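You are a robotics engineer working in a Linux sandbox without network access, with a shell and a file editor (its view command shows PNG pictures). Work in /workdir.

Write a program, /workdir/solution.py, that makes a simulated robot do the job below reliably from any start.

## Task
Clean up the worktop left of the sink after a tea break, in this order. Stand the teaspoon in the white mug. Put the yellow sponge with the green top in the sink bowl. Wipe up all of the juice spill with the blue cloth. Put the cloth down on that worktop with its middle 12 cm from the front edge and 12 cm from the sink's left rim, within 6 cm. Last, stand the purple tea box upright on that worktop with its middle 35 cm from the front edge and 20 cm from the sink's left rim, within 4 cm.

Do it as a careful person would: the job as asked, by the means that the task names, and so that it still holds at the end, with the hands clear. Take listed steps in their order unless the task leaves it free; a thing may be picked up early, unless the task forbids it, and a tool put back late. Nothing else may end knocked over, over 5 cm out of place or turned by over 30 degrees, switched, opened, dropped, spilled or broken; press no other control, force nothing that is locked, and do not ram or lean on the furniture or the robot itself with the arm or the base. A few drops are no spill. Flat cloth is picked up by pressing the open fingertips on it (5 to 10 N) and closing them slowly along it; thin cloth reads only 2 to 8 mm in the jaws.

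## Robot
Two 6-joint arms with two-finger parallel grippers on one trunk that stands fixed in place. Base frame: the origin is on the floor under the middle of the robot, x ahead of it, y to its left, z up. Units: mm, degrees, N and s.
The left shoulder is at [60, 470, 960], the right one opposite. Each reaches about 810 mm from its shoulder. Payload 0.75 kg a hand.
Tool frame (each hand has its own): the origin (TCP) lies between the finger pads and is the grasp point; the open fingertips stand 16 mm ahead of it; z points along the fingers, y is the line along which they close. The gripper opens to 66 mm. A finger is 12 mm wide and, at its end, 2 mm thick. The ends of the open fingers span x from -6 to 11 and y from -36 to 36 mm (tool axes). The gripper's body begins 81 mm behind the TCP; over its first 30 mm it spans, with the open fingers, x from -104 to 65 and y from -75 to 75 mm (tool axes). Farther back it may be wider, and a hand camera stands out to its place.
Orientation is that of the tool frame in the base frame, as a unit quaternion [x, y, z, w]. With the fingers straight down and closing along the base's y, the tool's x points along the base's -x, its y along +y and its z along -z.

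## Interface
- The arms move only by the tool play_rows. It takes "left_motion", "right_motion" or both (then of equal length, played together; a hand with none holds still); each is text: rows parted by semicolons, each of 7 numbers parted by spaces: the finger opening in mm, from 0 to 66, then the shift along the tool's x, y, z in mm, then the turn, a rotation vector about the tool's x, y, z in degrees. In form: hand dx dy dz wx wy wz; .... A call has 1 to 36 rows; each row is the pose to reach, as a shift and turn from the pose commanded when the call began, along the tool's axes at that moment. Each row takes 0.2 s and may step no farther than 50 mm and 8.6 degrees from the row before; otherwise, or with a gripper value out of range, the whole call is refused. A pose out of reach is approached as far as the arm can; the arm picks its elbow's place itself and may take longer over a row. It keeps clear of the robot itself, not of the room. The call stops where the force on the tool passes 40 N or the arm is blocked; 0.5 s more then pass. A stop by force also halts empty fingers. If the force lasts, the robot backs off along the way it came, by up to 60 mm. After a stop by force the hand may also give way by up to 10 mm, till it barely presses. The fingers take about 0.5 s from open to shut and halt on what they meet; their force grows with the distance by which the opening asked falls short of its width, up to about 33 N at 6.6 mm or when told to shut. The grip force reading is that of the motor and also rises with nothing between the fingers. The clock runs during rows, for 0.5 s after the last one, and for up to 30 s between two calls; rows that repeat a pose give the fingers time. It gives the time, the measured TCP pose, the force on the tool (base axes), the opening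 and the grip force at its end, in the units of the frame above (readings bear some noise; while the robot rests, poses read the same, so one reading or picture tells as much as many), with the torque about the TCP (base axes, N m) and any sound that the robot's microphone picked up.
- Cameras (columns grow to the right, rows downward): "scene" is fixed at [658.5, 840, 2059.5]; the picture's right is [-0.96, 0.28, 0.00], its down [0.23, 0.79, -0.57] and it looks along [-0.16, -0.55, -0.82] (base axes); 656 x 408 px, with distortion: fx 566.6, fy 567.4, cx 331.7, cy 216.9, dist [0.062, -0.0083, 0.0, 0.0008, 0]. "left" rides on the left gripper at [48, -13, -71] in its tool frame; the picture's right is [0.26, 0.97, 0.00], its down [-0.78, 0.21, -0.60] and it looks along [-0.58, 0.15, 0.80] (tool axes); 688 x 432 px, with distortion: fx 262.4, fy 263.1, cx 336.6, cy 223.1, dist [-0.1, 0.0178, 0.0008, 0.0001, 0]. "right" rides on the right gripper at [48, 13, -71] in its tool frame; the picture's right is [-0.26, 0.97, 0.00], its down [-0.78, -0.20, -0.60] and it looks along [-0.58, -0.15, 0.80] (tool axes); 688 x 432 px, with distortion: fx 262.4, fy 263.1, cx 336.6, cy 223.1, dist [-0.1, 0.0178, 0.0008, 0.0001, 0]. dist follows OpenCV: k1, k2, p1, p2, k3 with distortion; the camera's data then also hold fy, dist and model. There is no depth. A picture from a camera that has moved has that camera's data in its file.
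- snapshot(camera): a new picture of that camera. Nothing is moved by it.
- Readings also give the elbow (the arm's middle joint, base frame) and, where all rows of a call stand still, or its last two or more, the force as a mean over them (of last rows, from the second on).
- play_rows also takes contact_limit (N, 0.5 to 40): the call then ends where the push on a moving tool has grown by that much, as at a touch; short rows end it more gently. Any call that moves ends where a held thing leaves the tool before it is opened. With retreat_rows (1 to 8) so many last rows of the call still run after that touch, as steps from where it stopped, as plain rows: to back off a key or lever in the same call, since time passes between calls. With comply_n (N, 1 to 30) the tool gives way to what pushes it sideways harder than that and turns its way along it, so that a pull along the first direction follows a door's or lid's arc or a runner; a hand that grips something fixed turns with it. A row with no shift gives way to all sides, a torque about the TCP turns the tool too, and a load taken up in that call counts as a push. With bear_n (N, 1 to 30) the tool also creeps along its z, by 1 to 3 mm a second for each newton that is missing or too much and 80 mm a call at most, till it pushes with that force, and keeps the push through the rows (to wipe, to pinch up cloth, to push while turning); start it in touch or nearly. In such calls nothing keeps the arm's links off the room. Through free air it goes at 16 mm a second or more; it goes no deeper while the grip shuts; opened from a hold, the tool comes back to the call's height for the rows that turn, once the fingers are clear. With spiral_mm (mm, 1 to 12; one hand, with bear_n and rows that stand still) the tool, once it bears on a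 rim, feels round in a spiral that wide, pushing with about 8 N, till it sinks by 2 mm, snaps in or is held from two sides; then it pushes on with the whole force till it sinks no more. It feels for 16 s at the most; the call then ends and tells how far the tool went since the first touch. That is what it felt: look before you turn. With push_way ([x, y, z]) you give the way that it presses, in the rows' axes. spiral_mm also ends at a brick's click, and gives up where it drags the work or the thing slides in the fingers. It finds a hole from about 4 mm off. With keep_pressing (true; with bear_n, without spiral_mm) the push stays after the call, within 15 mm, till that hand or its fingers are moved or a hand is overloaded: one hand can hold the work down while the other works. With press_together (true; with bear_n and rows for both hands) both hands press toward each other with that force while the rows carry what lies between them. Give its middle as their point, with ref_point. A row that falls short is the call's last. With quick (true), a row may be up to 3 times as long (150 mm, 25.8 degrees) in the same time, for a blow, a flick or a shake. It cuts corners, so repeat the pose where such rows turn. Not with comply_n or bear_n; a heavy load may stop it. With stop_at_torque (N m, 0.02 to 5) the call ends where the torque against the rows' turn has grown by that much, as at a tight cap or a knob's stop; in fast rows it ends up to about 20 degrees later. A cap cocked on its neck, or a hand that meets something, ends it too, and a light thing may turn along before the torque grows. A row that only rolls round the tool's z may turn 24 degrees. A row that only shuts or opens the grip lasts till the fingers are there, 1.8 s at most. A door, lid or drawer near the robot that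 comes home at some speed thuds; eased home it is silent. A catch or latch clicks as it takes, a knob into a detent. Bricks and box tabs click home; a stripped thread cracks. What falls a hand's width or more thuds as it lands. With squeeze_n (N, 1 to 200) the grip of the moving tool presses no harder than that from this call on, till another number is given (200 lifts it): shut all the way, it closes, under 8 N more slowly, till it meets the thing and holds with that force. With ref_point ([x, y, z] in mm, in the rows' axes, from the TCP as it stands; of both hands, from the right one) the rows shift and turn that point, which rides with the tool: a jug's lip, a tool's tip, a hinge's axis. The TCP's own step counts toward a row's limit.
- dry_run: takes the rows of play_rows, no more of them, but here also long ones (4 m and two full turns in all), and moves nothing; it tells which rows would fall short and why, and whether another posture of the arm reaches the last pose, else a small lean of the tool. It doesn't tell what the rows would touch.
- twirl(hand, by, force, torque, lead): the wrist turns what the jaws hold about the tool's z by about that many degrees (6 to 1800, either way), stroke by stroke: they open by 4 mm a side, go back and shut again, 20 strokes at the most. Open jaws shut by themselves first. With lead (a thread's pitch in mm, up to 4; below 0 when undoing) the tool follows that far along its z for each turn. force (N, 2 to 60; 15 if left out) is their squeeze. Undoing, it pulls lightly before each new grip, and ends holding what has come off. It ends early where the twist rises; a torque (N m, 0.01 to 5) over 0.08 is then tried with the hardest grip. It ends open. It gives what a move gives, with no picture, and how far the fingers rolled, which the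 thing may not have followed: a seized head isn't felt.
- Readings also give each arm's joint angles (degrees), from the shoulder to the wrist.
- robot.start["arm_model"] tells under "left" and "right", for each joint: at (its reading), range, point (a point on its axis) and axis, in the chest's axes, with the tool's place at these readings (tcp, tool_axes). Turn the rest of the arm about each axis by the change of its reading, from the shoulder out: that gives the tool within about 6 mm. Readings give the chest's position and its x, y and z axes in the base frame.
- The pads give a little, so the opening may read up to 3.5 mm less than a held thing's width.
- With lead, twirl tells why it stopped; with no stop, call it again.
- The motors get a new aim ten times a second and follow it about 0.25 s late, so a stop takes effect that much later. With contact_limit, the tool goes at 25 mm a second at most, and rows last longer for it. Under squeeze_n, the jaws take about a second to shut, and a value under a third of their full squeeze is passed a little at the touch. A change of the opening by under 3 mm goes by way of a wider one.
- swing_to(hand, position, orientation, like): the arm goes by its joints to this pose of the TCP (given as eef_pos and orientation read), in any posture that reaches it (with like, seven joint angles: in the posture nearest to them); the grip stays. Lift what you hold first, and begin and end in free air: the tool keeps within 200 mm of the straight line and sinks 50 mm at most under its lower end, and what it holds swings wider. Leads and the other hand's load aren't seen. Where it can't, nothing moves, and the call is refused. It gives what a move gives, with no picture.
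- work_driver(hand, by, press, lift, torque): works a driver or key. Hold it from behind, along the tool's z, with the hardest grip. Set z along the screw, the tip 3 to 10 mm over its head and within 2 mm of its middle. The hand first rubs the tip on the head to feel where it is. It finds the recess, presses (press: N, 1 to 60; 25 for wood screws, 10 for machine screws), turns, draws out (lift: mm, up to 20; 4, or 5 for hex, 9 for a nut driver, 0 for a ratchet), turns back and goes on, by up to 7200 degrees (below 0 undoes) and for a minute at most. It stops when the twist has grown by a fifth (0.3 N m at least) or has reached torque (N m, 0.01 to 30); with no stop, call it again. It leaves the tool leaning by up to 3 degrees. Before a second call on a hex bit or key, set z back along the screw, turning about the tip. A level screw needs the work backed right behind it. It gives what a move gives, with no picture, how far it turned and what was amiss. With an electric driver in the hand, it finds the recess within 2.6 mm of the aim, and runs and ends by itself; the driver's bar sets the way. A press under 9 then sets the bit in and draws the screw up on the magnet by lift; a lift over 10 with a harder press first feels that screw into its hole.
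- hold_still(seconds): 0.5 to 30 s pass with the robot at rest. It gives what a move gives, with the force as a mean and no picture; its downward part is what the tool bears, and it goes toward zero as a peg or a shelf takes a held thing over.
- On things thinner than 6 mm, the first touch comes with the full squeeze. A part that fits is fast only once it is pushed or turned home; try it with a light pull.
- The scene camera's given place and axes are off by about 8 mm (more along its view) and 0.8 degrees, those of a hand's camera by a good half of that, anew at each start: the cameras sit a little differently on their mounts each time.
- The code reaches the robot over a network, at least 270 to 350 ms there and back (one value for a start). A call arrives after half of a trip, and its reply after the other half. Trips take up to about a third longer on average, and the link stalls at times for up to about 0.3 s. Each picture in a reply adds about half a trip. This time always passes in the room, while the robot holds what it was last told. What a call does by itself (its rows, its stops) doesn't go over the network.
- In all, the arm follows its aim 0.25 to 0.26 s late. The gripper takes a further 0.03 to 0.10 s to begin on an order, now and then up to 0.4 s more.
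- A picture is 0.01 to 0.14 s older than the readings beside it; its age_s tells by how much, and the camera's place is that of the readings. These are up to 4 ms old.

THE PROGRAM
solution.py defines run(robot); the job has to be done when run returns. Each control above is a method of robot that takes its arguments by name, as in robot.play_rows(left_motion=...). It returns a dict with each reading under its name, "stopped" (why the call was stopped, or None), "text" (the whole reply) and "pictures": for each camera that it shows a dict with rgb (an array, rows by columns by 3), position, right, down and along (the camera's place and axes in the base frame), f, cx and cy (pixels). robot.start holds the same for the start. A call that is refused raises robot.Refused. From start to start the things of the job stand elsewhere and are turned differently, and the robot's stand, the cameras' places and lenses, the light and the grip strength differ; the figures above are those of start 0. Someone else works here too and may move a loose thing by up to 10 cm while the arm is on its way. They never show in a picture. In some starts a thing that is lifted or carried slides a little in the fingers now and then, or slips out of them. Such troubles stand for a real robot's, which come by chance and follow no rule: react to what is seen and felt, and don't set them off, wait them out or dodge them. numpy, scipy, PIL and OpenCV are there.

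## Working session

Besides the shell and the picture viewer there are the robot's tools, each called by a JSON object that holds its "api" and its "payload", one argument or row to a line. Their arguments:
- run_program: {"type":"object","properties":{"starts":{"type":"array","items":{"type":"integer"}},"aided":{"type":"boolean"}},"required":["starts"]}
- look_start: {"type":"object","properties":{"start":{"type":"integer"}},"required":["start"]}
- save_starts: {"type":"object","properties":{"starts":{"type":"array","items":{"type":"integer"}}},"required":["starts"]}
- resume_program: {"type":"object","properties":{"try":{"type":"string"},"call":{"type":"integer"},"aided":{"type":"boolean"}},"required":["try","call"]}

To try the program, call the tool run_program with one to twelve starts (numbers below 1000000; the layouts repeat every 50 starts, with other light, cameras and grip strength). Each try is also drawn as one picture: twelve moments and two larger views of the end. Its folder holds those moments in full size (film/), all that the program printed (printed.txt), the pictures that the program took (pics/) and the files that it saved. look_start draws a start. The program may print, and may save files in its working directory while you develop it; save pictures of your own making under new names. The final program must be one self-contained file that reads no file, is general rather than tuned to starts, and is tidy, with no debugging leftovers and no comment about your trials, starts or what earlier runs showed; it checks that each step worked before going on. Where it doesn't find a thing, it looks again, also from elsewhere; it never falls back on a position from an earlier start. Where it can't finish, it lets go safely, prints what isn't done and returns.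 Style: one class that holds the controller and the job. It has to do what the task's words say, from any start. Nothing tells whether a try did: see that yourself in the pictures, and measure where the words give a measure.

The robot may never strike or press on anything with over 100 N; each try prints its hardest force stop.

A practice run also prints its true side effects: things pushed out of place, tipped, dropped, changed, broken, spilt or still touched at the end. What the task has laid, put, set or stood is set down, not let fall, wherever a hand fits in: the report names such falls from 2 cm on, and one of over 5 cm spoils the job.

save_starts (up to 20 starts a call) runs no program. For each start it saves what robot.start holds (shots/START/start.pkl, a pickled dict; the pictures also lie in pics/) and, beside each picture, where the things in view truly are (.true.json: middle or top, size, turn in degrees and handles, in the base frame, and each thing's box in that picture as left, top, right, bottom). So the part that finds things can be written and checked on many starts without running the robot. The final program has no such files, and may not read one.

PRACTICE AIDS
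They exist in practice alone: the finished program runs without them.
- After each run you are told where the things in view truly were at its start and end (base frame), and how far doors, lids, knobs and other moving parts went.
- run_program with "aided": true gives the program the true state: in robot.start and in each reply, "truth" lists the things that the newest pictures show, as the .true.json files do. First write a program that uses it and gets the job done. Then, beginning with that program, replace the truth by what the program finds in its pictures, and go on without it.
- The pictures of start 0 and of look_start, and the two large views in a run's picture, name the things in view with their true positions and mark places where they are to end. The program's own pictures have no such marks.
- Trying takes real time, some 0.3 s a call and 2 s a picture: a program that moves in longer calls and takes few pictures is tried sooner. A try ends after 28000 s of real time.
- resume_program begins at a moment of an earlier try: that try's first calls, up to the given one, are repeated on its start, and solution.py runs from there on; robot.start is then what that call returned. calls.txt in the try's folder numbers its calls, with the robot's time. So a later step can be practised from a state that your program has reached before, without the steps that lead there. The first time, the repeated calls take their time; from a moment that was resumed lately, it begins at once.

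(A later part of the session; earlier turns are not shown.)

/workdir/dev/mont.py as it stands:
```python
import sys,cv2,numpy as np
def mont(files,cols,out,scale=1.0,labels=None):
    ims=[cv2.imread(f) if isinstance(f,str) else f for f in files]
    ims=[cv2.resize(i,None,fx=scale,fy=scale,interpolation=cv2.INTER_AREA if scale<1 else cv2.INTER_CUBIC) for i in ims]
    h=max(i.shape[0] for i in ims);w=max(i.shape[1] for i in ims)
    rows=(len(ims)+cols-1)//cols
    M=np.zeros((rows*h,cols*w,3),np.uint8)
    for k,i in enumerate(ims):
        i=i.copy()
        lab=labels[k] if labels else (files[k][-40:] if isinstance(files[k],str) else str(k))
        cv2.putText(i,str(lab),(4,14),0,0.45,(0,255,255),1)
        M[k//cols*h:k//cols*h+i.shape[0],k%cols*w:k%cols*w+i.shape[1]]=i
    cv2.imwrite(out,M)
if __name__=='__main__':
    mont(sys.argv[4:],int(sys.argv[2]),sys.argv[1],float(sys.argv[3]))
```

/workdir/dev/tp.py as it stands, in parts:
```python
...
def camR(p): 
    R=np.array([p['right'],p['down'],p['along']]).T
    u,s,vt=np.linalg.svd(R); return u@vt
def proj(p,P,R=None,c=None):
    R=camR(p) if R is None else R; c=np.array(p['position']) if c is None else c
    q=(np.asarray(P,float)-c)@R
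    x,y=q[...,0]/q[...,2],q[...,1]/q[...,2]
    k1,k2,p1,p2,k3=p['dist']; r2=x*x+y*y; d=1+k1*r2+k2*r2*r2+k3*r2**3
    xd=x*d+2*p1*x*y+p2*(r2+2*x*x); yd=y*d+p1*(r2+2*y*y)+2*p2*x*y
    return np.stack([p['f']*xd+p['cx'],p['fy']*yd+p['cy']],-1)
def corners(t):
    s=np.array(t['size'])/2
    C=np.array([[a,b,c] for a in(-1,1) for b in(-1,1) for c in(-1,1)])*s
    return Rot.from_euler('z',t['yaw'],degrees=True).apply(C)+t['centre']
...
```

```bash
cd /workdir; ls runs/003_start1 runs/003_start1/pics | head -70 | tr '\n' ' '; head -22 runs/003_start1/printed.txt | cut -c1-200; head -8 runs/003_start1/calls.txt | cut -c1-200; python3 - <<'E'
import pickle
L=pickle.load(open('runs/003_start1/log.pkl','rb'))
print(L[5][1]['text'][-900:])
print({k:v for k,v in L[6][1]['pictures']['left'].items() if k!='rgb'})
import sys; sys.path.insert(0,'dev')
from mont import mont
ims=[list(r['pictures'].values())[0]['rgb'][...,::-1] for k,r in L if k=='snap']
mont(ims,4,'v/a.jpg',0.72)
E
```

```text
runs/003_start1: calls.txt film film.png log.pkl pics printed.txt solution.py  runs/003_start1/pics: 000_left.json 000_left.png 000_right.json 000_right.png 000_scene.json 000_scene.png 002_right.json 002_right.png 004_left.json 004_left.png 007_left.json 007_left.png 009_left.json 009_left.png 012_left.json 012_left.png 014_left.json 014_left.png 017_left.json 017_left.png 019_left.json 019_left.png 022_left.json 022_left.png 024_left.json 024_left.png 027_left.json 027_left.png 029_left.json 029_left.png 031_left.json 031_left.png 034_left.json 034_left.png 036_left.json 036_left.png right t 1.9 cmd [ 330. -300. 1150.] err [ 4.4  3.5 -4.6] [-0.1  0.7  0. ] F [11.7, 7.5, 7.2] w 66.1 None [] real 1.2
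time_s: 1.9
left_eef_pos: [362.1, 210.1, 1043.4]
left_orientation: [0.001, 1.0, 0.003, -0.004]
left_ft_force: [1.4, -0.9, 1.5]
left_torque: [0.14, 0.02, 0.02]
left_gripper_width: 66.1
left_grip_force: 0.0
left_joint angles: [40.7, 8.0, 0.0, 83.1, 0.0, 89.5, 40.6]
left_elbow: [134.2, 402.3, 1246.3]
right_eef_pos: [334.4, -296.5, 1145.4]
right_orientation: [0.0, 1.0, -0.001, -0.006]
right_ft_force: [11.7, 7.5, 7.2]
right_torque: [0.14, -0.32, -0.06]
right_gripper_width: 66.1
right_grip_force: 0.0
right_joint angles: [32.2, -4.0, 0.0, 78.3, 0.3, 106.5, 32.1]
right_elbow: [90.7, -450.1, 1264.1]
right joints allow a turn about the tool's z of: [140.0, -200.0]
chest position: [0.2, -0.0, 960.0]
chest axes: [[1.0, 0.0, 0.0], [0.0, 1.0, 0.0], [0.0, 0.0, 1.0]] dict_keys(['stopped', 'text', 'time_s', 'left_eef_pos', 'left_orientation', 'left_ft_force', 'left_torque', 'left_gripper_width', 'left_
taken dict_keys(['stopped', 'text', 'taken', 'truth', 'pictures'])
1 1.9 s play_rows
2 2.2 s snapshot
3 3.8 s play_rows
4 4.1 s snapshot
5 5.5 s play_rows
6 5.8 s snapshot
7 7.7 s play_rows
8 8.1 s snapshot
f_pos: [369.4, 200.6, 1152.4]
left_orientation: [-0.002, 0.995, -0.001, -0.096]
left_ft_force: [-17.8, 13.2, -15.6]
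left_torque: [-0.12, -0.27, 0.13]
left_gripper_width: 66.1
left_grip_force: 0.0
left_joint angles: [37.7, 22.9, 0.0, 40.2, 8.4, 125.2, 42.2]
left_elbow: [196.0, 362.9, 1215.7]
left hand out of reach, approached as far as the arm can: row 2 (row 2: joint 5 at its end (1 is at the shoulder); short by 6.0 mm and 2.0 degrees)
right_eef_pos: [334.1, -298.1, 1145.5]
right_orientation: [0.0, 1.0, -0.002, -0.007]
right_ft_force: [9.0, 7.8, 5.3]
right_torque: [0.08, -0.34, -0.05]
right_gripper_width: 66.1
right_grip_force: 0.0
right_joint angles: [31.9, -4.1, 0.0, 78.4, 0.3, 106.6, 32.0]
right_elbow: [93.3, -451.0, 1262.6]
left joints allow a turn about the tool's z of: [210.0, -130.0]
chest position: [0.2, -0.0, 960.0]
chest axes: [[1.0, 0.0, 0.0], [0.0, 1.0, 0.0], [0.0, 0.0, 1.0]]
{'position': array([ 335.9,  187.5, 1232.2]), 'right': array([-0.2558,  0.9657,  0.0453]), 'down': array([0.8745, 0.2111, 0.4366]), 'along': array([ 0.4121,  0.1513, -0.8985]), 'f': 262.4, 'cx': 336.6, 'cy': 223.1, 'fy': 263.1, 'dist': array([-0.1   ,  0.0178,  0.0008,  0.0001,  0.    ]), 'model': 'radial', 'age_s': 0.049}
```

View /workdir/v/a.jpg

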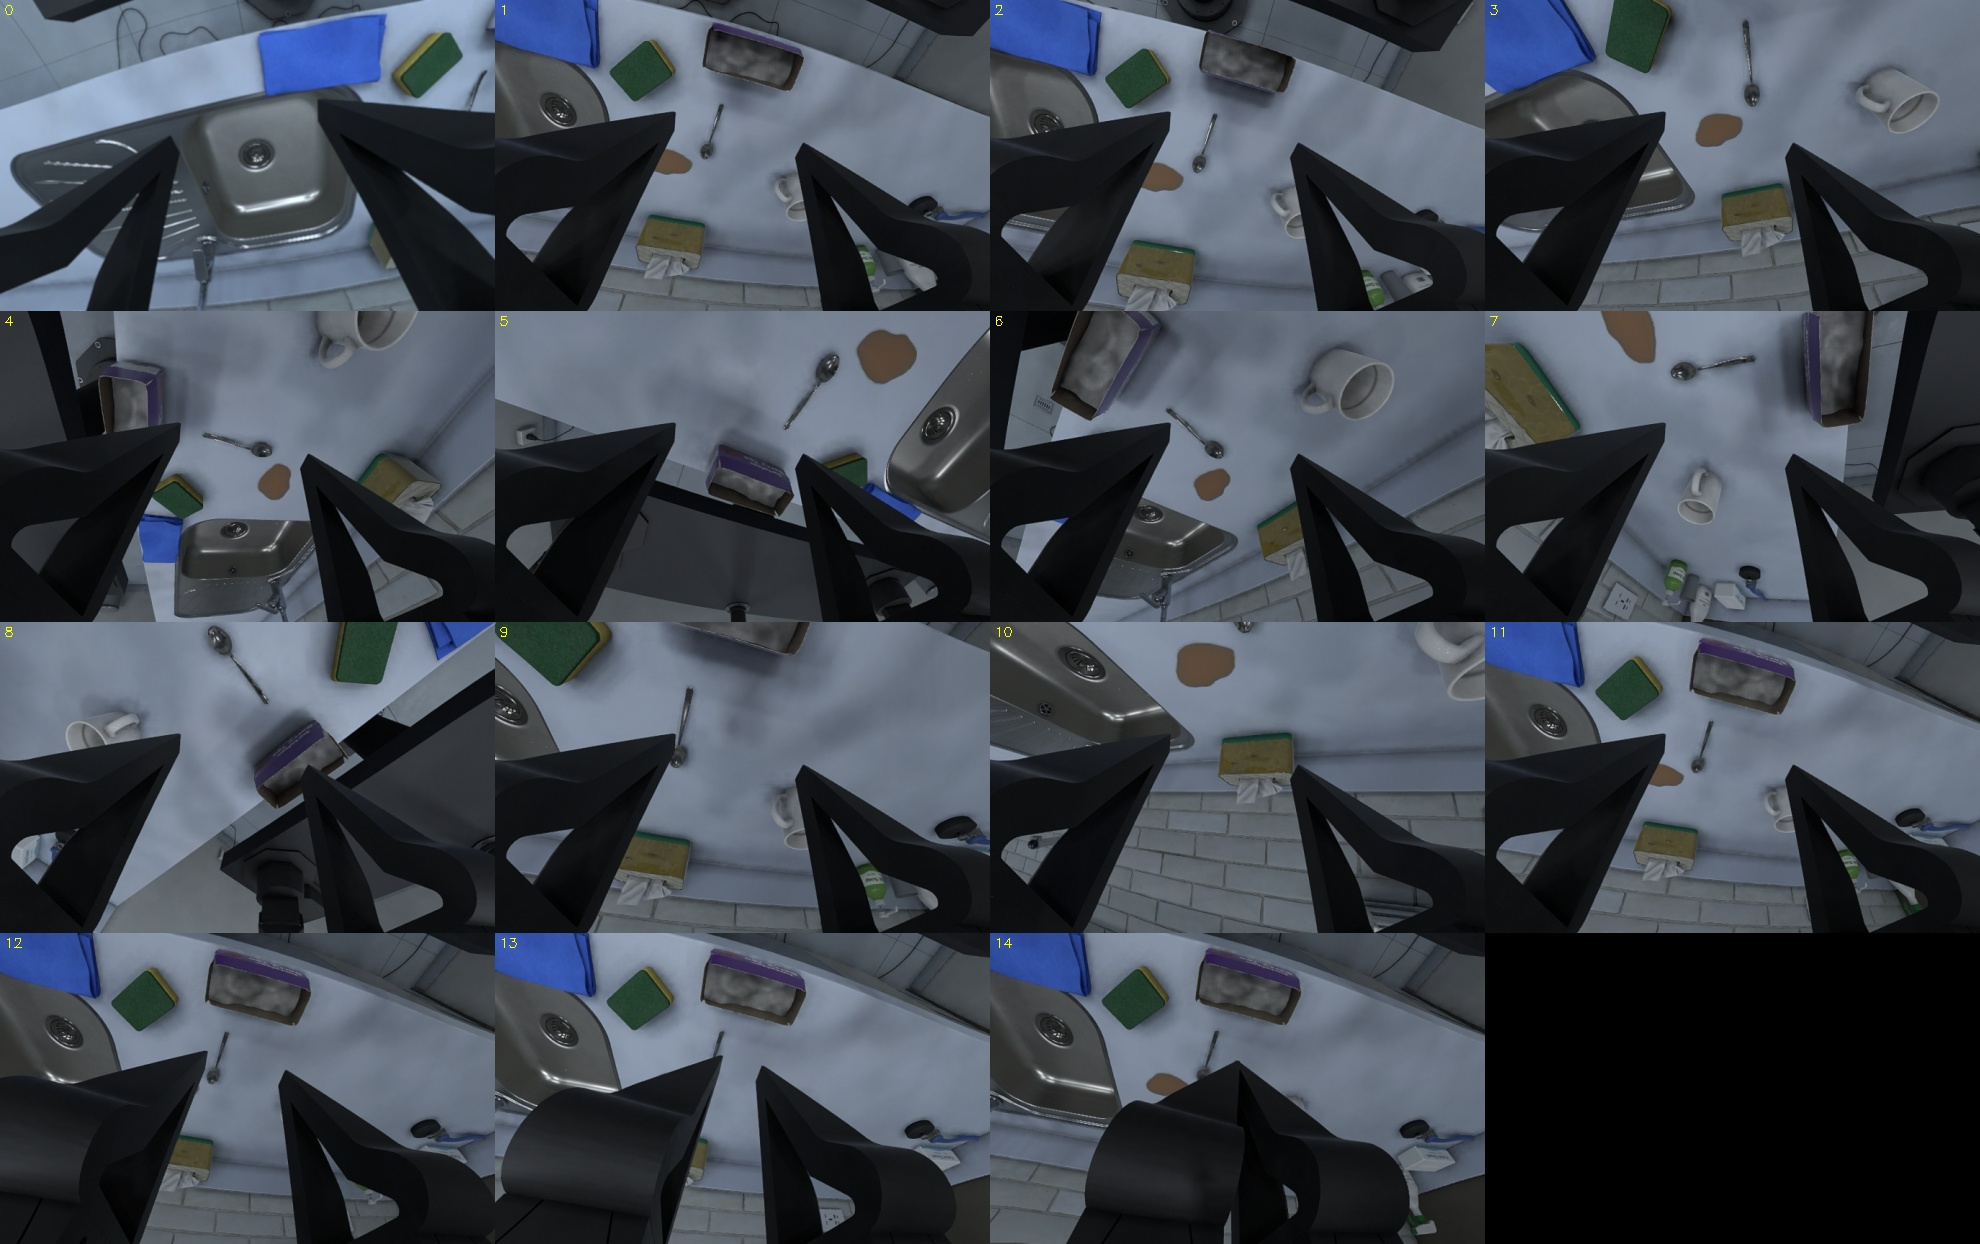

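```bash
cd /workdir; cat >> dev/tp.py <<'E'
def ortho(p,x0,x1,y0,y1,z=850,res=1.0,R=None,c=None,img=None):
    xs=np.arange(x1,x0,-res);ys=np.arange(y1,y0,-res)
    X,Y=np.meshgrid(xs,ys,indexing='ij');P=np.stack([X,Y,np.full_like(X,z,dtype=float)],-1)
    R_=camR(p) if R is None else R; c_=np.array(p['position']) if c is None else c
    q=(P-c_)@R_
    u=proj(p,P,R,c).astype(np.float32); u[(q[...,2]<=0)|(np.hypot(q[...,0],q[...,1])>2.0*q[...,2])]=-1
    return cv2.remap(p['rgb'] if img is None else img,u[...,0],u[...,1],cv2.INTER_LINEAR)
E
python3 - <<'E'
import pickle,sys; sys.path.insert(0,'dev')
from tp import *; from mont import mont
L=pickle.load(open('runs/003_start1/log.pkl','rb'))
T={t['name']:t for t in L[0][1]['truth']}
print(L[0][1]['truth'][:2])
P=[L[0][1]['pictures'][c] for c in('scene','left','right')]+[list(r['pictures'].values())[0] for k,r in L if k=='snap'][:12]
ims=[]
for p in P:
    o=ortho(p,250,1000,-300,500,res=2.)[...,::-1].copy()
    f=lambda q:(int((500-q[1])/2),int((1000-q[0])/2))
    cv2.line(o,f((290,-300)),f((290,500)),(0,0,255));cv2.line(o,f((290,-50)),f((1000,-50)),(0,0,255))
    cv2.polylines(o,[np.array([f(q) for q in T['blue cloth']['corners']])],True,(0,255,0))
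    cv2.polylines(o,[np.array([f(q) for q in corners(T['teaspoon'])[[0,2,6,4]]])],True,(0,255,0))
    ims.append(o)
mont(ims,5,'v/a.jpg')
E
```

```text
[{'name': 'teaspoon', 'centre': [491.0, 179.0, 857.0], 'size': [140.0, 29.0, 14.0], 'yaw': -6.0, 'tilt': 0, 'foot_top_z': [850.0, 864.0], 'handles': [[472.0, 181.0, 857.0]]}, {'name': 'mug white', 'top': [588.0, 416.0, 857.0], 'size': [51.0, 51.0], 'yaw': -108.0}]
```

View /workdir/v/a.jpg

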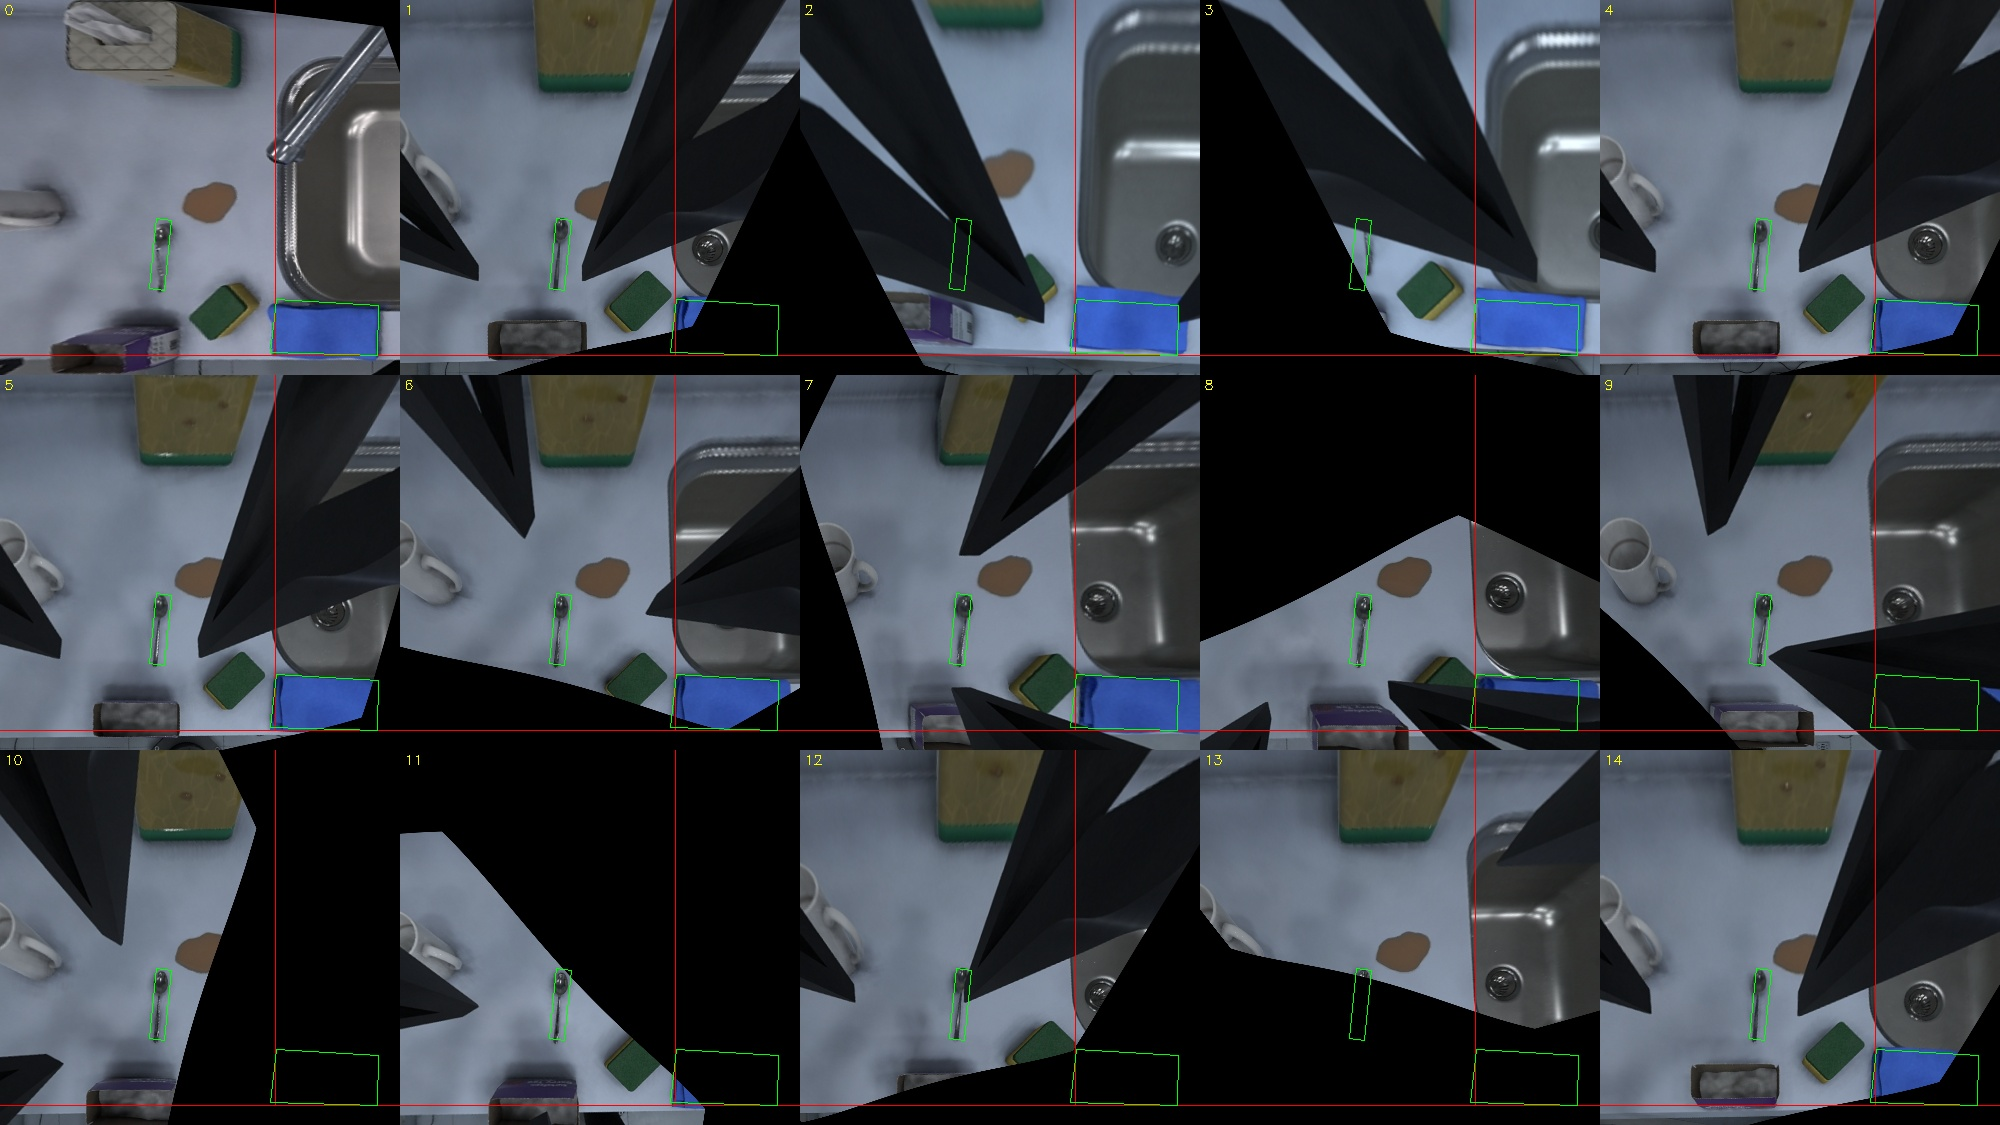

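```bash
cd /workdir; cat > dev/kin.py <<'E'
import numpy as np
from scipy.spatial.transform import Rotation as Rot
def rod(v):
    a=np.linalg.norm(v)
    if a<1e-12: return np.eye(3)
    k=v/a;K=np.array([[0,-k[2],k[1]],[k[2],0,-k[0]],[-k[1],k[0],0]])
    return np.eye(3)+np.sin(a)*K+(1-np.cos(a))*K@K
class Arm:
    def __init__(s,start,h):
        m=start['arm_model'][h]; I=[0,1,3,4,5,6]; s.I=I
        s.at=np.array(m['at'])[I]; s.rng=np.array(m['range'])[I]; ch=np.array(start['chest position'])
        s.pt=np.array(m['point'])[I]+ch; s.ax=np.array(m['axis'])[I]; s.ax/=np.linalg.norm(s.ax,axis=1)[:,None]
        s.tcp=np.array(m['tcp'])+ch; u,_,vt=np.linalg.svd(np.array(m['tool_axes']).T); s.R=u@vt
    def fk(s,q,full=False):
        R=np.eye(3);t=np.zeros(3);A=[];P=[]
        for j in range(6):
            A.append(R@s.ax[j]);P.append(R@s.pt[j]+t)
            r=rod(s.ax[j]*np.radians(q[j]-s.at[j])); t=t+R@(s.pt[j]-r@s.pt[j]); R=R@r
        if full: return R@s.tcp+t,R@s.R,np.array(A),np.array(P)
        return R@s.tcp+t,R@s.R
    def ik(s,p,R,q):
        q=np.array(q,float)
        for i in range(60):
            p0,R0,A,P=s.fk(q,True)
            e=np.r_[p-p0,200*Rot.from_matrix(R@R0.T).as_rotvec()]
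            if np.linalg.norm(e)<0.1:break
            J=np.c_[np.cross(A,p0-P),200*A].T
            d=np.degrees(np.linalg.solve(J.T@J+100*np.eye(6),J.T@e)); d*=min(1,20/np.abs(d).max())
            q=np.clip(q+d,s.rng[:,0],s.rng[:,1])
        return q,np.linalg.norm(e)
E
python3 - <<'E'
import pickle,sys; sys.path.insert(0,'dev')
from kin import *; from base0 import *; from tp import camR
L=pickle.load(open('runs/003_start1/log.pkl','rb'))
a=Arm(L[0][1],'left')
for i,(k,r) in enumerate(L[:25]):
    if k!='snap':
        q=np.array(r['left_joint angles'])[a.I];p,R=a.fk(q); Q=Rot.from_quat(r['left_orientation']).as_matrix()
        print(q,p-r['left_eef_pos'],Rot.from_matrix(R@Q.T).as_rotvec(degrees=True),end=' '); pe=np.array(r['left_eef_pos'])
    elif 'left' in r['pictures']:
        c=r['pictures']['left']; print(Q.T@(c['position']-pe),Rot.from_matrix(Q.T@camR(c)).as_rotvec(degrees=True))
print(L[4][1]['truth'][0])
E
```

```text
[40.7  8.  83.1  0.  89.5 40.6] [ 0.4  0.1 -0.2] [0.1 0.1 0.1] [40.7  8.  83.1  0.  89.5 40.6] [ 0.4 -0.  -0.1] [ 0.  -0.1  0.1] [ 45.    7.9  63.4   0.  109.2  44.9] [0.4 0.1 0.4] [ 0.  -0.   0.1] [ 47.9 -12.9 -72.7] [-31.2 -24.   72.2]
[ 37.7  22.9  40.2   8.4 125.2  42.2] [0.4 0.1 0.4] [-0.1 -0.1 -0. ] [ 48.2 -13.1 -71.9] [-31.1 -24.1  72.4]
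[ 43.3  25.3  44.   -5.8 104.4  12.1] [ 0.4  0.4 -0.5] [ 0.   0.1 -0. ] [ 47.5 -12.7 -69.3] [-31.3 -24.2  72.6]
[ 26.7   5.6  75.8  -3.6  92.2 -63.6] [0.3 0.1 0.2] [-0. -0.  0.] [ 48.  -12.5 -71.8] [-31.2 -24.   72.4]
[  26.6    5.5   75.8   -3.5   92.2 -143.3] [ 0.2 -0.3  0.3] [-0.1 -0.1 -0.1] [ 48.  -11.9 -71.3] [-31.1 -24.   72.8]
[ 26.5   5.4  75.9  -3.4  92.2 -34.4] [ 0.  -0.3 -0.1] [ 0. -0. -0.] [ 47.5 -13.1 -71.6] [-31.2 -23.8  72.1]
[38.3 15.6 59.8 -4.9 97.7 97. ] [0.7 0.5 0.4] [-0. -0.  0.] [ 48.1 -12.9 -71.6] [-31.2 -23.9  72.3]
[ 38.5  16.   59.4  -5.   97.8 157.2] [ 0.2  0.4 -0.3] [-0.   0.1  0.1] [ 48.  -12.8 -71.7] [-31.2 -23.9  72.3]
[36.6  3.  89.9 -4.7 81.6 37.1] [ 0.3 -0.3 -0.5] [-0.   0.1 -0. ] [ 47.8 -12.3 -71.5] [-31.1 -23.9  72.5]
[35.1  3.9 90.8 -8.7 48.4  7.8] [ 0.1  0.2 -0.2] [ 0.1  0.  -0.1] [ 47.6 -12.6 -70.5] [-31.1 -24.   72.4]
[51.9 -0.3 77.4 -7.1 98.9 50.2] [ 0.3 -0.  -0.2] [-0.1  0.   0. ] [ 48.9 -12.5 -72.3] [-30.8 -23.6  72.4]
{'name': 'teaspoon', 'centre': [491.0, 179.0, 857.0], 'size': [140.0, 29.0, 14.0], 'yaw': -6.0, 'tilt': 0, 'foot_top_z': [850.0, 864.0], 'handles': [[472.0, 181.0, 857.0]]}
```

```bash
cd /workdir; cat dev/kin.py > dev/base1.py; cat >> dev/base1.py <<'E'
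import pickle, time
np.set_printoptions(precision=1,suppress=True,linewidth=200)
DOWN=np.diag([-1.,1,-1])
def rz(a): return Rot.from_euler('z',a,degrees=True).as_matrix()
def ry(a): return Rot.from_euler('y',a,degrees=True).as_matrix()
def tool(yaw,tilt=0,roll=0): return rz(yaw)@ry(-tilt)@DOWN@rz(roll)
class B:
    def __init__(s,robot):
        s.r=robot; s.s=robot.start; s.log=[('start',robot.start)]; s.verbose=True
        if 'left_eef_pos' not in s.s: s.s=robot.hold_still(seconds=0.5)
        s.open={h:min(66,max(0,s.s[h+'_gripper_width'])) for h in('left','right')}
        if 'arm_model' in robot.start: s.arm={h:Arm(robot.start,h) for h in('left','right')}
    def pose(s,h): return np.array(s.s[h+'_eef_pos']),Rot.from_quat(s.s[h+'_orientation']).as_matrix()
    def q(s,h): return np.array(s.s[h+'_joint angles'])[[0,1,3,4,5,6]]
    def ok(s,h,p,R):
        return s.arm[h].ik(np.array(p,float),R,s.q(h))[1]<0.5
    def go(s,h,p=None,R=None,op=None,v=40,w=8,hold=0,**k):
        p0,R0=s.pose(h); R=R0 if R is None else R; p=p0 if p is None else np.array(p,float)
        op=s.open[h] if op is None else op
        d=R0.T@(p-p0); a=Rot.from_matrix(R0.T@R).as_rotvec(degrees=True)
        n=int(min(36-hold,max(1,np.ceil(np.linalg.norm(d)/v),np.ceil(np.linalg.norm(a)/w))))
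        rows=[np.r_[op,d*i/n,a*i/n] for i in list(range(1,n+1))+[n]*hold]
        t=time.time()
        s.s=s.r.play_rows(**{h+'_motion':';'.join(' '.join('%.2f'%x for x in r) for r in rows)},**k)
        s.open[h]=op
        q,Q=s.pose(h)
        extra=[l for l in s.s['text'].split('\n') if not l.startswith(('time_s','left_','right_','chest')) and 'joints allow' not in l]
        if s.verbose: print(h[0],'t',s.s['time_s'],'cmd',p,'err',q-p,Rot.from_matrix(Q@R.T).as_rotvec(degrees=True),'F',s.s[h+'_ft_force'],'w',s.s[h+'_gripper_width'],s.s[h+'_grip_force'],s.s['stopped'] or '',extra or '')
        s.log.append(('go',s.s))
        return s.s
    def snap(s,c):
        r=s.r.snapshot(camera=c); s.log.append(('snap',r)); return r
    def save(s): pickle.dump(s.log,open('log.pkl','wb'))
E
cat dev/base1.py > solution.py; cat >> solution.py <<'E'
def run(robot):
    b=B(robot); rng=np.random.default_rng(1); b.verbose=False
    b.go('right',[300,-350,1130],tool(0))
    for h in('left','right'):
        sy=1 if h=='left' else -1
        n=0; yaws=list(np.linspace(-110,110,22))
        while n<22:
            p=rng.uniform([300,50,1020],[560,400,1170]) if h=='left' else rng.uniform([280,-300,1020],[450,50,1170])
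            az=np.degrees(np.arctan2(p[1]-470*sy,p[0]-60))
            R=rz(az+rng.uniform(-60,60)); R=R@ry(-rng.uniform(-10,25))@R.T@tool(yaws[n])
            if not b.ok(h,p,R): continue
            b.go(h,p,R,hold=3); b.snap(h); n+=1
        b.go(h,[300,450*sy,1130],tool(0))
    b.save()
E
```

```text
(no output)
```

{"api": "run_program", "payload": {
  "starts": [0,1,3,7],
  "aided": true
}}

```text
start 0: the program ran to its end; ended at 137 s after 91 calls; force stops 0; side effects: none; picture: runs/004_start0/film.png
truly, at the start (base frame, mm): teaspoon middle [510.0, 293.0, 857.0], turned -106.0 degrees; mug white top [532.0, 424.0, 857.0], turned 177.0 degrees; sponge middle [367.0, 27.0, 866.0]; sink bowl top [676.0, -267.0, 712.0], turned -90.0 degrees; blue cloth middle [394.0, -153.0, 856.0], its own corners [[345.0, -40.0, 851.0], [347.0, -58.0, 860.0], [361.0, -43.0, 857.0], [359.0, -48.0, 855.0]], 27% lying open; tea box middle [386.0, 227.0, 889.0], turned 94.0 degrees; mug middle [514.0, 425.0, 897.0], turned 177.0 degrees
truly, at the end (base frame, mm): teaspoon middle [510.0, 293.0, 857.0], turned -106.0 degrees; mug white top [532.0, 424.0, 857.0], turned 177.0 degrees; sponge middle [367.0, 27.0, 866.0]; sink bowl top [676.0, -267.0, 712.0], turned -90.0 degrees; blue cloth middle [394.0, -153.0, 856.0], its own corners [[345.0, -40.0, 851.0], [347.0, -58.0, 860.0], [361.0, -43.0, 857.0], [359.0, -48.0, 855.0]], 27% lying open; tea box middle [386.0, 227.0, 889.0], turned 94.0 degrees; mug middle [514.0, 425.0, 897.0], turned 177.0 degrees

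start 1: the program ran to its end; ended at 134 s after 91 calls; force stops 0; side effects: none; picture: runs/004_start1/film.png
truly, at the start (base frame, mm): teaspoon middle [491.0, 179.0, 857.0], turned -6.0 degrees; mug white top [588.0, 416.0, 857.0], turned -108.0 degrees; sponge middle [389.0, 38.0, 866.0]; sink bowl top [626.0, -267.0, 712.0], turned -90.0 degrees; blue cloth middle [344.0, -153.0, 856.0], its own corners [[295.0, -40.0, 851.0], [297.0, -58.0, 860.0], [311.0, -43.0, 857.0], [309.0, -48.0, 855.0]], 27% lying open; left worktop top [638.0, 580.0, 850.0], turned -90.0 degrees; tea box middle [321.0, 216.0, 889.0], turned 89.0 degrees; mug middle [583.0, 399.0, 897.0], turned -108.0 degrees
truly, at the end (base frame, mm): teaspoon middle [491.0, 179.0, 857.0], turned -6.0 degrees; mug white top [588.0, 416.0, 857.0], turned -108.0 degrees; sponge middle [389.0, 38.0, 866.0]; sink bowl top [626.0, -267.0, 712.0], turned -90.0 degrees; blue cloth middle [344.0, -153.0, 856.0], its own corners [[295.0, -40.0, 851.0], [297.0, -58.0, 860.0], [311.0, -43.0, 857.0], [309.0, -48.0, 855.0]], 27% lying open; left worktop top [638.0, 580.0, 850.0], turned -90.0 degrees; tea box middle [321.0, 216.0, 889.0], turned 89.0 degrees; mug middle [583.0, 399.0, 897.0], turned -108.0 degrees
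truly, parts that move: tap spout turns from 0 (shut) to 100 (open) degrees: 0 at the start, 0 to 0 on the way, 0 at the end

start 3: the program ran to its end; ended at 132 s after 91 calls; force stops 0; side effects: none; picture: runs/004_start3/film.png
truly, at the start (base frame, mm): teaspoon middle [487.0, 178.0, 857.0], turned 80.0 degrees; mug white top [594.0, 303.0, 857.0], turned 13.0 degrees; sponge middle [391.0, 80.0, 866.0]; sink bowl top [675.0, -267.0, 712.0], turned -90.0 degrees; blue cloth middle [394.0, -153.0, 856.0], its own corners [[345.0, -40.0, 851.0], [347.0, -58.0, 860.0], [361.0, -43.0, 857.0], [359.0, -48.0, 855.0]], 27% lying open; left worktop top [688.0, 580.0, 850.0], turned -90.0 degrees; tea box middle [371.0, 229.0, 889.0], turned -93.0 degrees; mug middle [611.0, 307.0, 897.0], turned 13.0 degrees
truly, at the end (base frame, mm): teaspoon middle [487.0, 178.0, 857.0], turned 80.0 degrees; mug white top [594.0, 303.0, 857.0], turned 13.0 degrees; sponge middle [391.0, 80.0, 866.0]; sink bowl top [675.0, -267.0, 712.0], turned -90.0 degrees; blue cloth middle [394.0, -153.0, 856.0], its own corners [[345.0, -40.0, 851.0], [347.0, -58.0, 860.0], [361.0, -43.0, 857.0], [359.0, -48.0, 855.0]], 27% lying open; left worktop top [688.0, 580.0, 850.0], turned -90.0 degrees; tea box middle [371.0, 229.0, 889.0], turned -93.0 degrees; mug middle [611.0, 307.0, 897.0], turned 13.0 degrees

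start 7: the program ran to its end; ended at 138 s after 91 calls; force stops 0; side effects: none; picture: runs/004_start7/film.png
truly, at the start (base frame, mm): teaspoon middle [477.0, 83.0, 857.0], turned -113.0 degrees; mug white top [665.0, 377.0, 857.0], turned 76.0 degrees; sponge middle [379.0, 99.0, 866.0]; sink bowl top [675.0, -267.0, 712.0], turned -90.0 degrees; blue cloth middle [394.0, -153.0, 856.0], its own corners [[345.0, -40.0, 851.0], [347.0, -58.0, 860.0], [361.0, -43.0, 857.0], [359.0, -48.0, 855.0]], 27% lying open; tea box middle [446.0, 201.0, 889.0], turned 0.0 degrees
truly, at the end (base frame, mm): teaspoon middle [477.0, 83.0, 857.0], turned -113.0 degrees; sponge middle [379.0, 99.0, 866.0]; sink bowl top [675.0, -267.0, 712.0], turned -90.0 degrees; blue cloth middle [394.0, -153.0, 856.0], its own corners [[345.0, -40.0, 851.0], [347.0, -58.0, 860.0], [361.0, -43.0, 857.0], [359.0, -48.0, 855.0]], 27% lying open; tea box middle [446.0, 201.0, 889.0], turned 0.0 degrees; mug middle [670.0, 394.0, 897.0], turned 76.0 degrees
```

```bash
cd /workdir; cat > dev/ba.py <<'E'
import pickle,sys; sys.path.insert(0,'dev')
from tp import *; from kin import *; from mont import mont
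np.set_printoptions(precision=2,suppress=True,linewidth=200)
def rays(p,uv):
    K=np.array([[p['f'],0,p['cx']],[0,p['fy'],p['cy']],[0,0,1]])
    n=cv2.undistortPointsIter(np.asarray(uv,float).reshape(-1,1,2),K,np.array(p['dist']),None,None,(3,50,1e-6)).reshape(-1,2)
    r=np.c_[n,np.ones(len(n))]; return r/np.linalg.norm(r,axis=1)[:,None]
def load(run,h):
    L=pickle.load(open(f'runs/{run}/log.pkl','rb')); st=L[0][1]; a=Arm(st,h)
    Q=Rot.from_quat(st[h+'_orientation']).as_matrix(); c=st['pictures'][h]
    mt=Q.T@(c['position']-np.array(st[h+'_eef_pos'])); mR=Q.T@camR(c)
    V=[]
    for k,r in L[1:]:
        if k=='go': last=r
        elif h in r['pictures']:
            p=r['pictures'][h]; R=camR(p)@mR.T; t=p['position']-R@mt
            q,e=a.ik(t,R,np.array(last[h+'_joint angles'])[a.I]); V.append(dict(p=p,q=q,t=t,R=R))
    return st,a,mt,mR,V
def feats(V):
    G=np.array([cv2.cvtColor(v['p']['rgb'],cv2.COLOR_RGB2GRAY) for v in V])
    m=(np.percentile(G,85,axis=0)>50).astype(np.uint8); m=cv2.erode(m,np.ones((13,13),np.uint8))
    sift=cv2.SIFT_create(0,3,0.008,12)
    for v,g in zip(V,G):
        g=(255*(g/255.)**0.6).astype(np.uint8)
        k,d=sift.detectAndCompute(g,m); k=np.array(k); keep=np.array([x.size<14 for x in k]); k=k[keep];d=d[keep]
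        v['uv']=np.array([x.pt for x in k]); v['d']=np.sqrt(d/d.sum(1)[:,None]); v['ray']=rays(v['p'],v['uv'])
    M=[]
    for i in range(len(V)):
        for j in range(i):
            S=V[i]['d']@V[j]['d'].T; D=np.sqrt(np.maximum(2-2*S,0)); o=np.argsort(D,1)[:,:2]; r=np.arange(len(D))
            ok=(D[r,o[:,0]]<0.75*D[r,o[:,1]])&(D.argmin(0)[o[:,0]]==r)
            M+=[(i,j,a,b) for a,b in zip(r[ok],o[ok,0])]
    return np.array(M)
def epi(C,R,M,ra,rb):
    a=np.einsum('nij,nj->ni',R[M[:,0]],ra);b=np.einsum('nij,nj->ni',R[M[:,1]],rb);t=C[M[:,1]]-C[M[:,0]]
    na=np.cross(t,a);nb=np.cross(t,b)
    e=(na*b).sum(1)/np.sqrt((na**2).sum(1)+(nb**2).sum(1))*262
    n=np.cross(a,b); s=(nb*n).sum(1)/(n*n).sum(1)
    return e,C[M[:,0]]+a*s[:,None]
if __name__=='__main__':
  for run in sys.argv[1:]:
    for h in('left','right'):
        st,a,mt,mR,V=load(run,h); M=feats(V)
        ra=np.array([V[i]['ray'][k] for i,_,k,_ in M]);rb=np.array([V[j]['ray'][k] for _,j,_,k in M])
        def poses(x):
            C=[];R=[]
            for v in V:
                p,r=a.fk(v['q']+x[:6]); C.append(p+r@(mt+x[6:9])); R.append(r@rod(np.radians(x[9:12]))@mR)
            return np.array(C),np.array(R)
        x=np.zeros(12); sig=np.r_[0.3,2,2,3,3,3,4,4,4,.4,.4,.4]
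        for fs in(5,2,0.7):
            s=least_squares(lambda x:np.r_[epi(*poses(x),M,ra,rb)[0],x/sig*.3],x,loss='cauchy',f_scale=fs);x=s.x
        e=epi(*poses(x),M,ra,rb)[0]; e0=epi(*poses(x*0),M,ra,rb)[0]
        print(run,h,len(M),'inl',(abs(e)<2).sum(),'med',np.median(abs(e0)).round(2),np.median(abs(e)).round(2),x)
        C0,R0=poses(x); inl=abs(e)<4; n=len(V)
        def p2(y):
            y=y.reshape(n,6); return C0+y[:,:3],Rot.from_rotvec(np.radians(y[:,3:])).as_matrix()@R0
        s=least_squares(lambda y:np.r_[epi(*p2(y),M[inl],ra[inl],rb[inl])[0],(y.reshape(n,6)/[3,3,3,1,1,1]).ravel()*.3],np.zeros(6*n),loss='cauchy',f_scale=.7,max_nfev=25)
        y=s.x.reshape(n,6); print('  free: med',np.median(abs(epi(*p2(s.x),M,ra,rb)[0])).round(2),'std',y.std(0))
        pickle.dump(dict(M=M,ra=ra,rb=rb,x=x,y=y,q=[v['q'] for v in V],free=p2(s.x)),open(f'v/ba_{run}_{h}.pkl','wb'))
E
time python3 dev/ba.py 004_start0 004_start1 004_start3 004_start7
```

```text
004_start0 left 5145 inl 3153 med 5.67 0.78 [ 0.   -0.13 -0.34  2.44  2.7  -5.45  3.94 -4.13  1.09 -0.02  0.18  0.08]
  free: med 0.71 std [0.67 0.5  0.76 0.09 0.09 0.05]
004_start0 right 5574 inl 3269 med 3.75 0.99 [-0.    0.04 -0.54 -3.56  0.08  1.09 -3.06  6.08 -1.21  0.32 -0.31 -0.02]
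  free: med 0.93 std [0.41 0.67 0.48 0.11 0.06 0.05]
004_start1 left 4242 inl 2456 med 2.12 0.95 [-0.    0.16  0.24 -0.81 -1.49 -0.77  0.75 -0.97  2.23 -0.11  0.04  0.02]
  free: med 0.85 std [0.89 1.   1.24 0.14 0.18 0.09]
004_start1 right 6081 inl 3635 med 4.04 0.94 [ 0.    0.05 -0.49  3.53  1.34 -2.79 -7.35 -2.78 11.69  0.2  -0.27 -0.03]
  free: med 0.9 std [0.64 0.45 0.68 0.07 0.09 0.05]
004_start3 left 5123 inl 2993 med 5.51 0.97 [-0.    0.28 -0.33 -3.52  2.62 -0.14  6.75 -4.22 -7.5  -0.02 -0.05  0.02]
  free: med 0.87 std [0.77 0.96 0.91 0.14 0.1  0.1 ]
004_start3 right 5417 inl 3257 med 5.15 0.85 [-0.    0.34  0.19  5.32  1.34 -0.45 -1.66 -4.04  5.4   0.15 -0.24  0.02]
  free: med 0.8 std [0.61 0.65 0.4  0.06 0.07 0.05]
004_start7 left 6144 inl 3716 med 5.86 0.71 [-0.    0.15 -0.02 -4.23 -1.64 -1.17 -1.73  0.09  1.48  0.14 -0.64  0.02]
  free: med 0.65 std [0.56 0.59 0.75 0.09 0.07 0.08]
004_start7 right 5145 inl 3212 med 3.2 0.73 [ 0.   -0.19 -0.03 -2.69  0.28 -0.12  2.49  5.82 -4.96  0.35 -0.24 -0.03]
  free: med 0.66 std [0.53 0.71 0.74 0.08 0.08 0.04]
real	0m55.467s
user	1m39.318s
sys	0m2.007s
```

```bash
cd /workdir; python3 - <<'E'
import sys; sys.path.insert(0,'dev')
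from ba import *
ims=[]
for run in '004_start0 004_start1 004_start3 004_start7'.split():
  for h in('left','right'):
    st,a,mt,mR,V=load(run,h); x=pickle.load(open(f'v/ba_{run}_{h}.pkl','rb'))['x']
    T={t['name']:t for t in st['truth']}
    G=np.array([cv2.cvtColor(v['p']['rgb'],cv2.COLOR_RGB2GRAY) for v in V])
    m=(np.percentile(G,85,axis=0)>50).astype(np.uint8); m=cv2.erode(m,np.ones((5,5),np.uint8))
    O=[]
    for v in V:
        p,r=a.fk(v['q']+x[:6]); C=p+r@(mt+x[6:9]); R=r@rod(np.radians(x[9:12]))@mR
        o=ortho(v['p'],250,900,-300,450,res=1.5,R=R,c=C).astype(np.float32); k=ortho(v['p'],250,900,-300,450,res=1.5,R=R,c=C,img=m*255)
        o[k<255]=np.nan;O.append(o)
    o=np.nan_to_num(np.nanmedian(O,0)*1.4).clip(0,255).astype(np.uint8)[...,::-1].copy()
    f=lambda q:(int(round((450-q[1])/1.5)),int(round((900-q[0])/1.5)))
    fx,fy=T['blue cloth']['centre'][0]-54,T['blue cloth']['centre'][1]+103
    cv2.line(o,f((fx,-300)),f((fx,500)),(0,0,255));cv2.line(o,f((fx,fy)),f((1000,fy)),(0,0,255))
    for n in('blue cloth','sponge'): cv2.polylines(o,[np.array([f(q) for q in T[n]['corners']])],True,(0,255,0))
    cv2.polylines(o,[np.array([f(q) for q in corners(T['teaspoon'])[[0,2,6,4]]])],True,(0,255,0))
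    ims.append(o)
mont(ims,4,'v/a.jpg')
E
```

```text
(no output)
```

View /workdir/v/a.jpg

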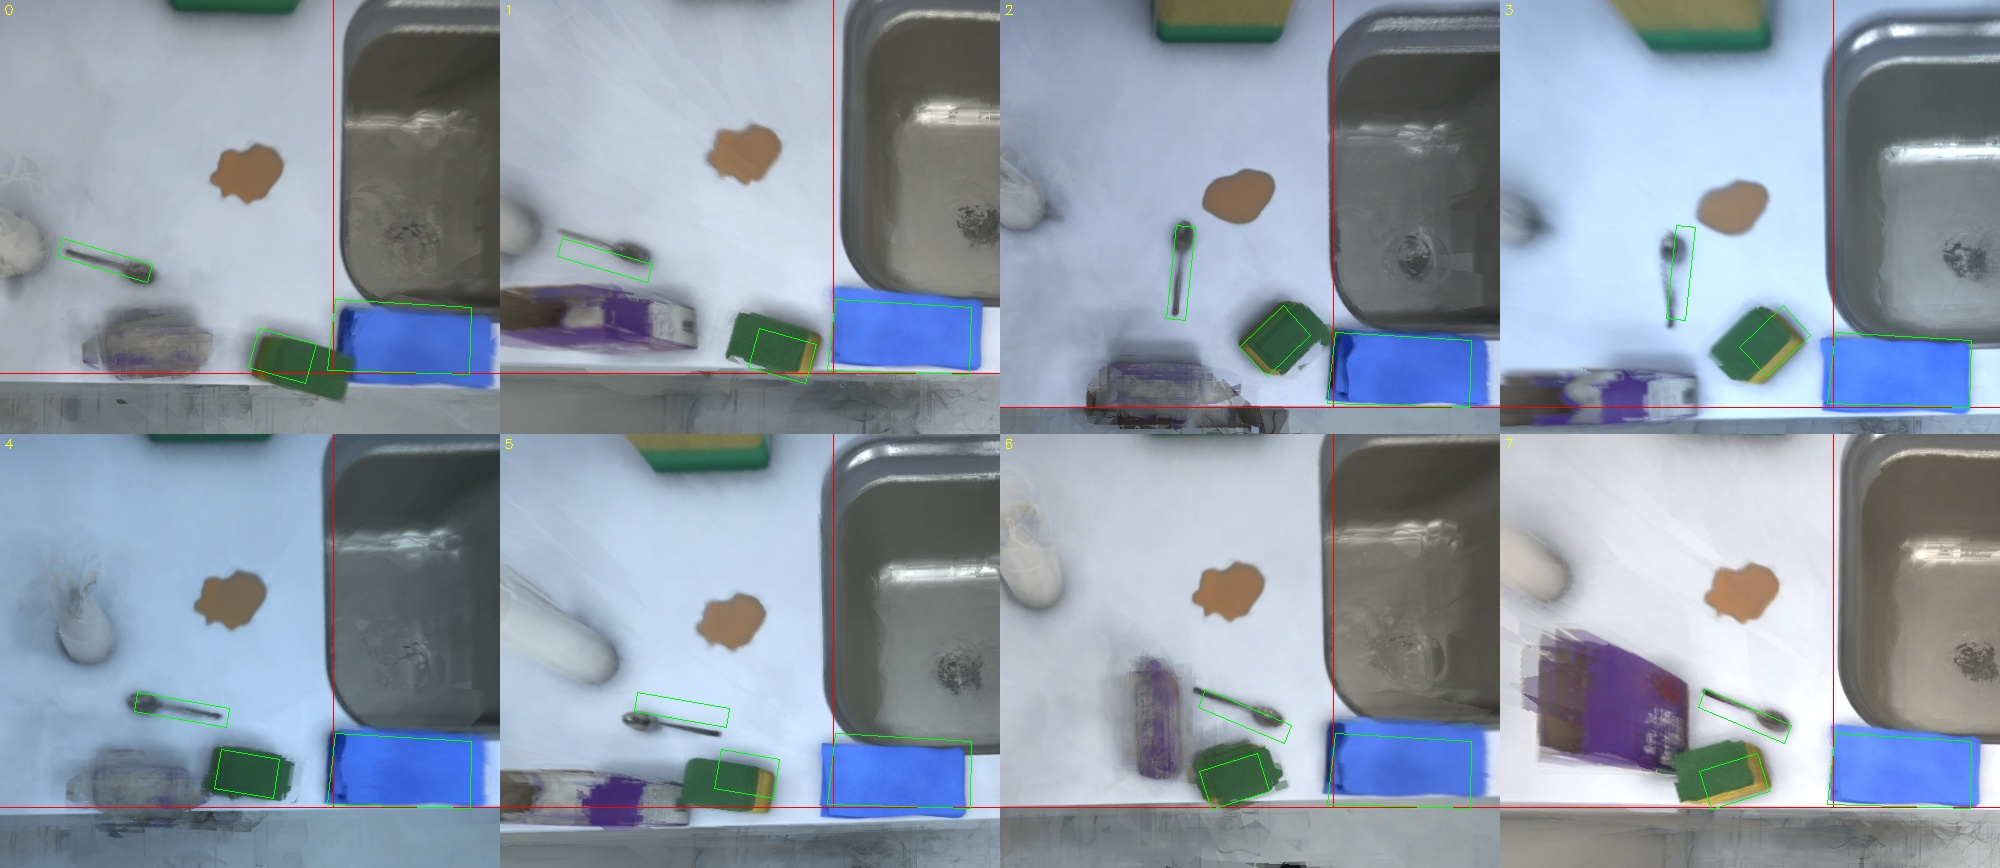

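```bash
cd /workdir; python3 - <<'E'
import sys; sys.path.insert(0,'dev')
from ba import *
ims=[]
for run in '004_start0 004_start1 004_start3'.split():
  for h in('left','right'):
    st,a,mt,mR,V=load(run,h); x=pickle.load(open(f'v/ba_{run}_{h}.pkl','rb'))['x']
    im=np.percentile([v['p']['rgb'] for v in V],70,axis=0)[...,::-1]
    im=(255*(im/160).clip(0,1)**0.5).astype(np.uint8); k=3
    im=cv2.resize(im,None,fx=k,fy=k,interpolation=cv2.INTER_CUBIC)
    P=np.array([[X,Y,16] for X in(-6,6) for Y in(-35,-33,33,35)])
    for u in proj(V[0]['p'],P,rod(np.radians(x[9:]))@mR,mt+x[6:9]): cv2.circle(im,tuple(((u+.5)*k-.5).round().astype(int)),2,(0,0,255),-1)
    ims.append(im[110*k:310*k,180*k:500*k]); print(mt,Rot.from_matrix(mR).as_rotvec(degrees=True))
mont(ims,2,'v/a.jpg')
E
```

```text
[ 48.15 -12.72 -71.62] [-31.1  -24.02  72.46]
[ 47.52  12.84 -70.52] [-25.58 -33.54 100.79]
[ 48.1  -12.87 -71.69] [-31.13 -23.88  72.34]
[ 48.42  12.39 -70.54] [-25.74 -33.46 100.64]
[ 48.1  -12.52 -71.61] [-31.25 -23.98  72.45]
[ 47.87  13.45 -70.79] [-25.85 -33.43 100.86]
```

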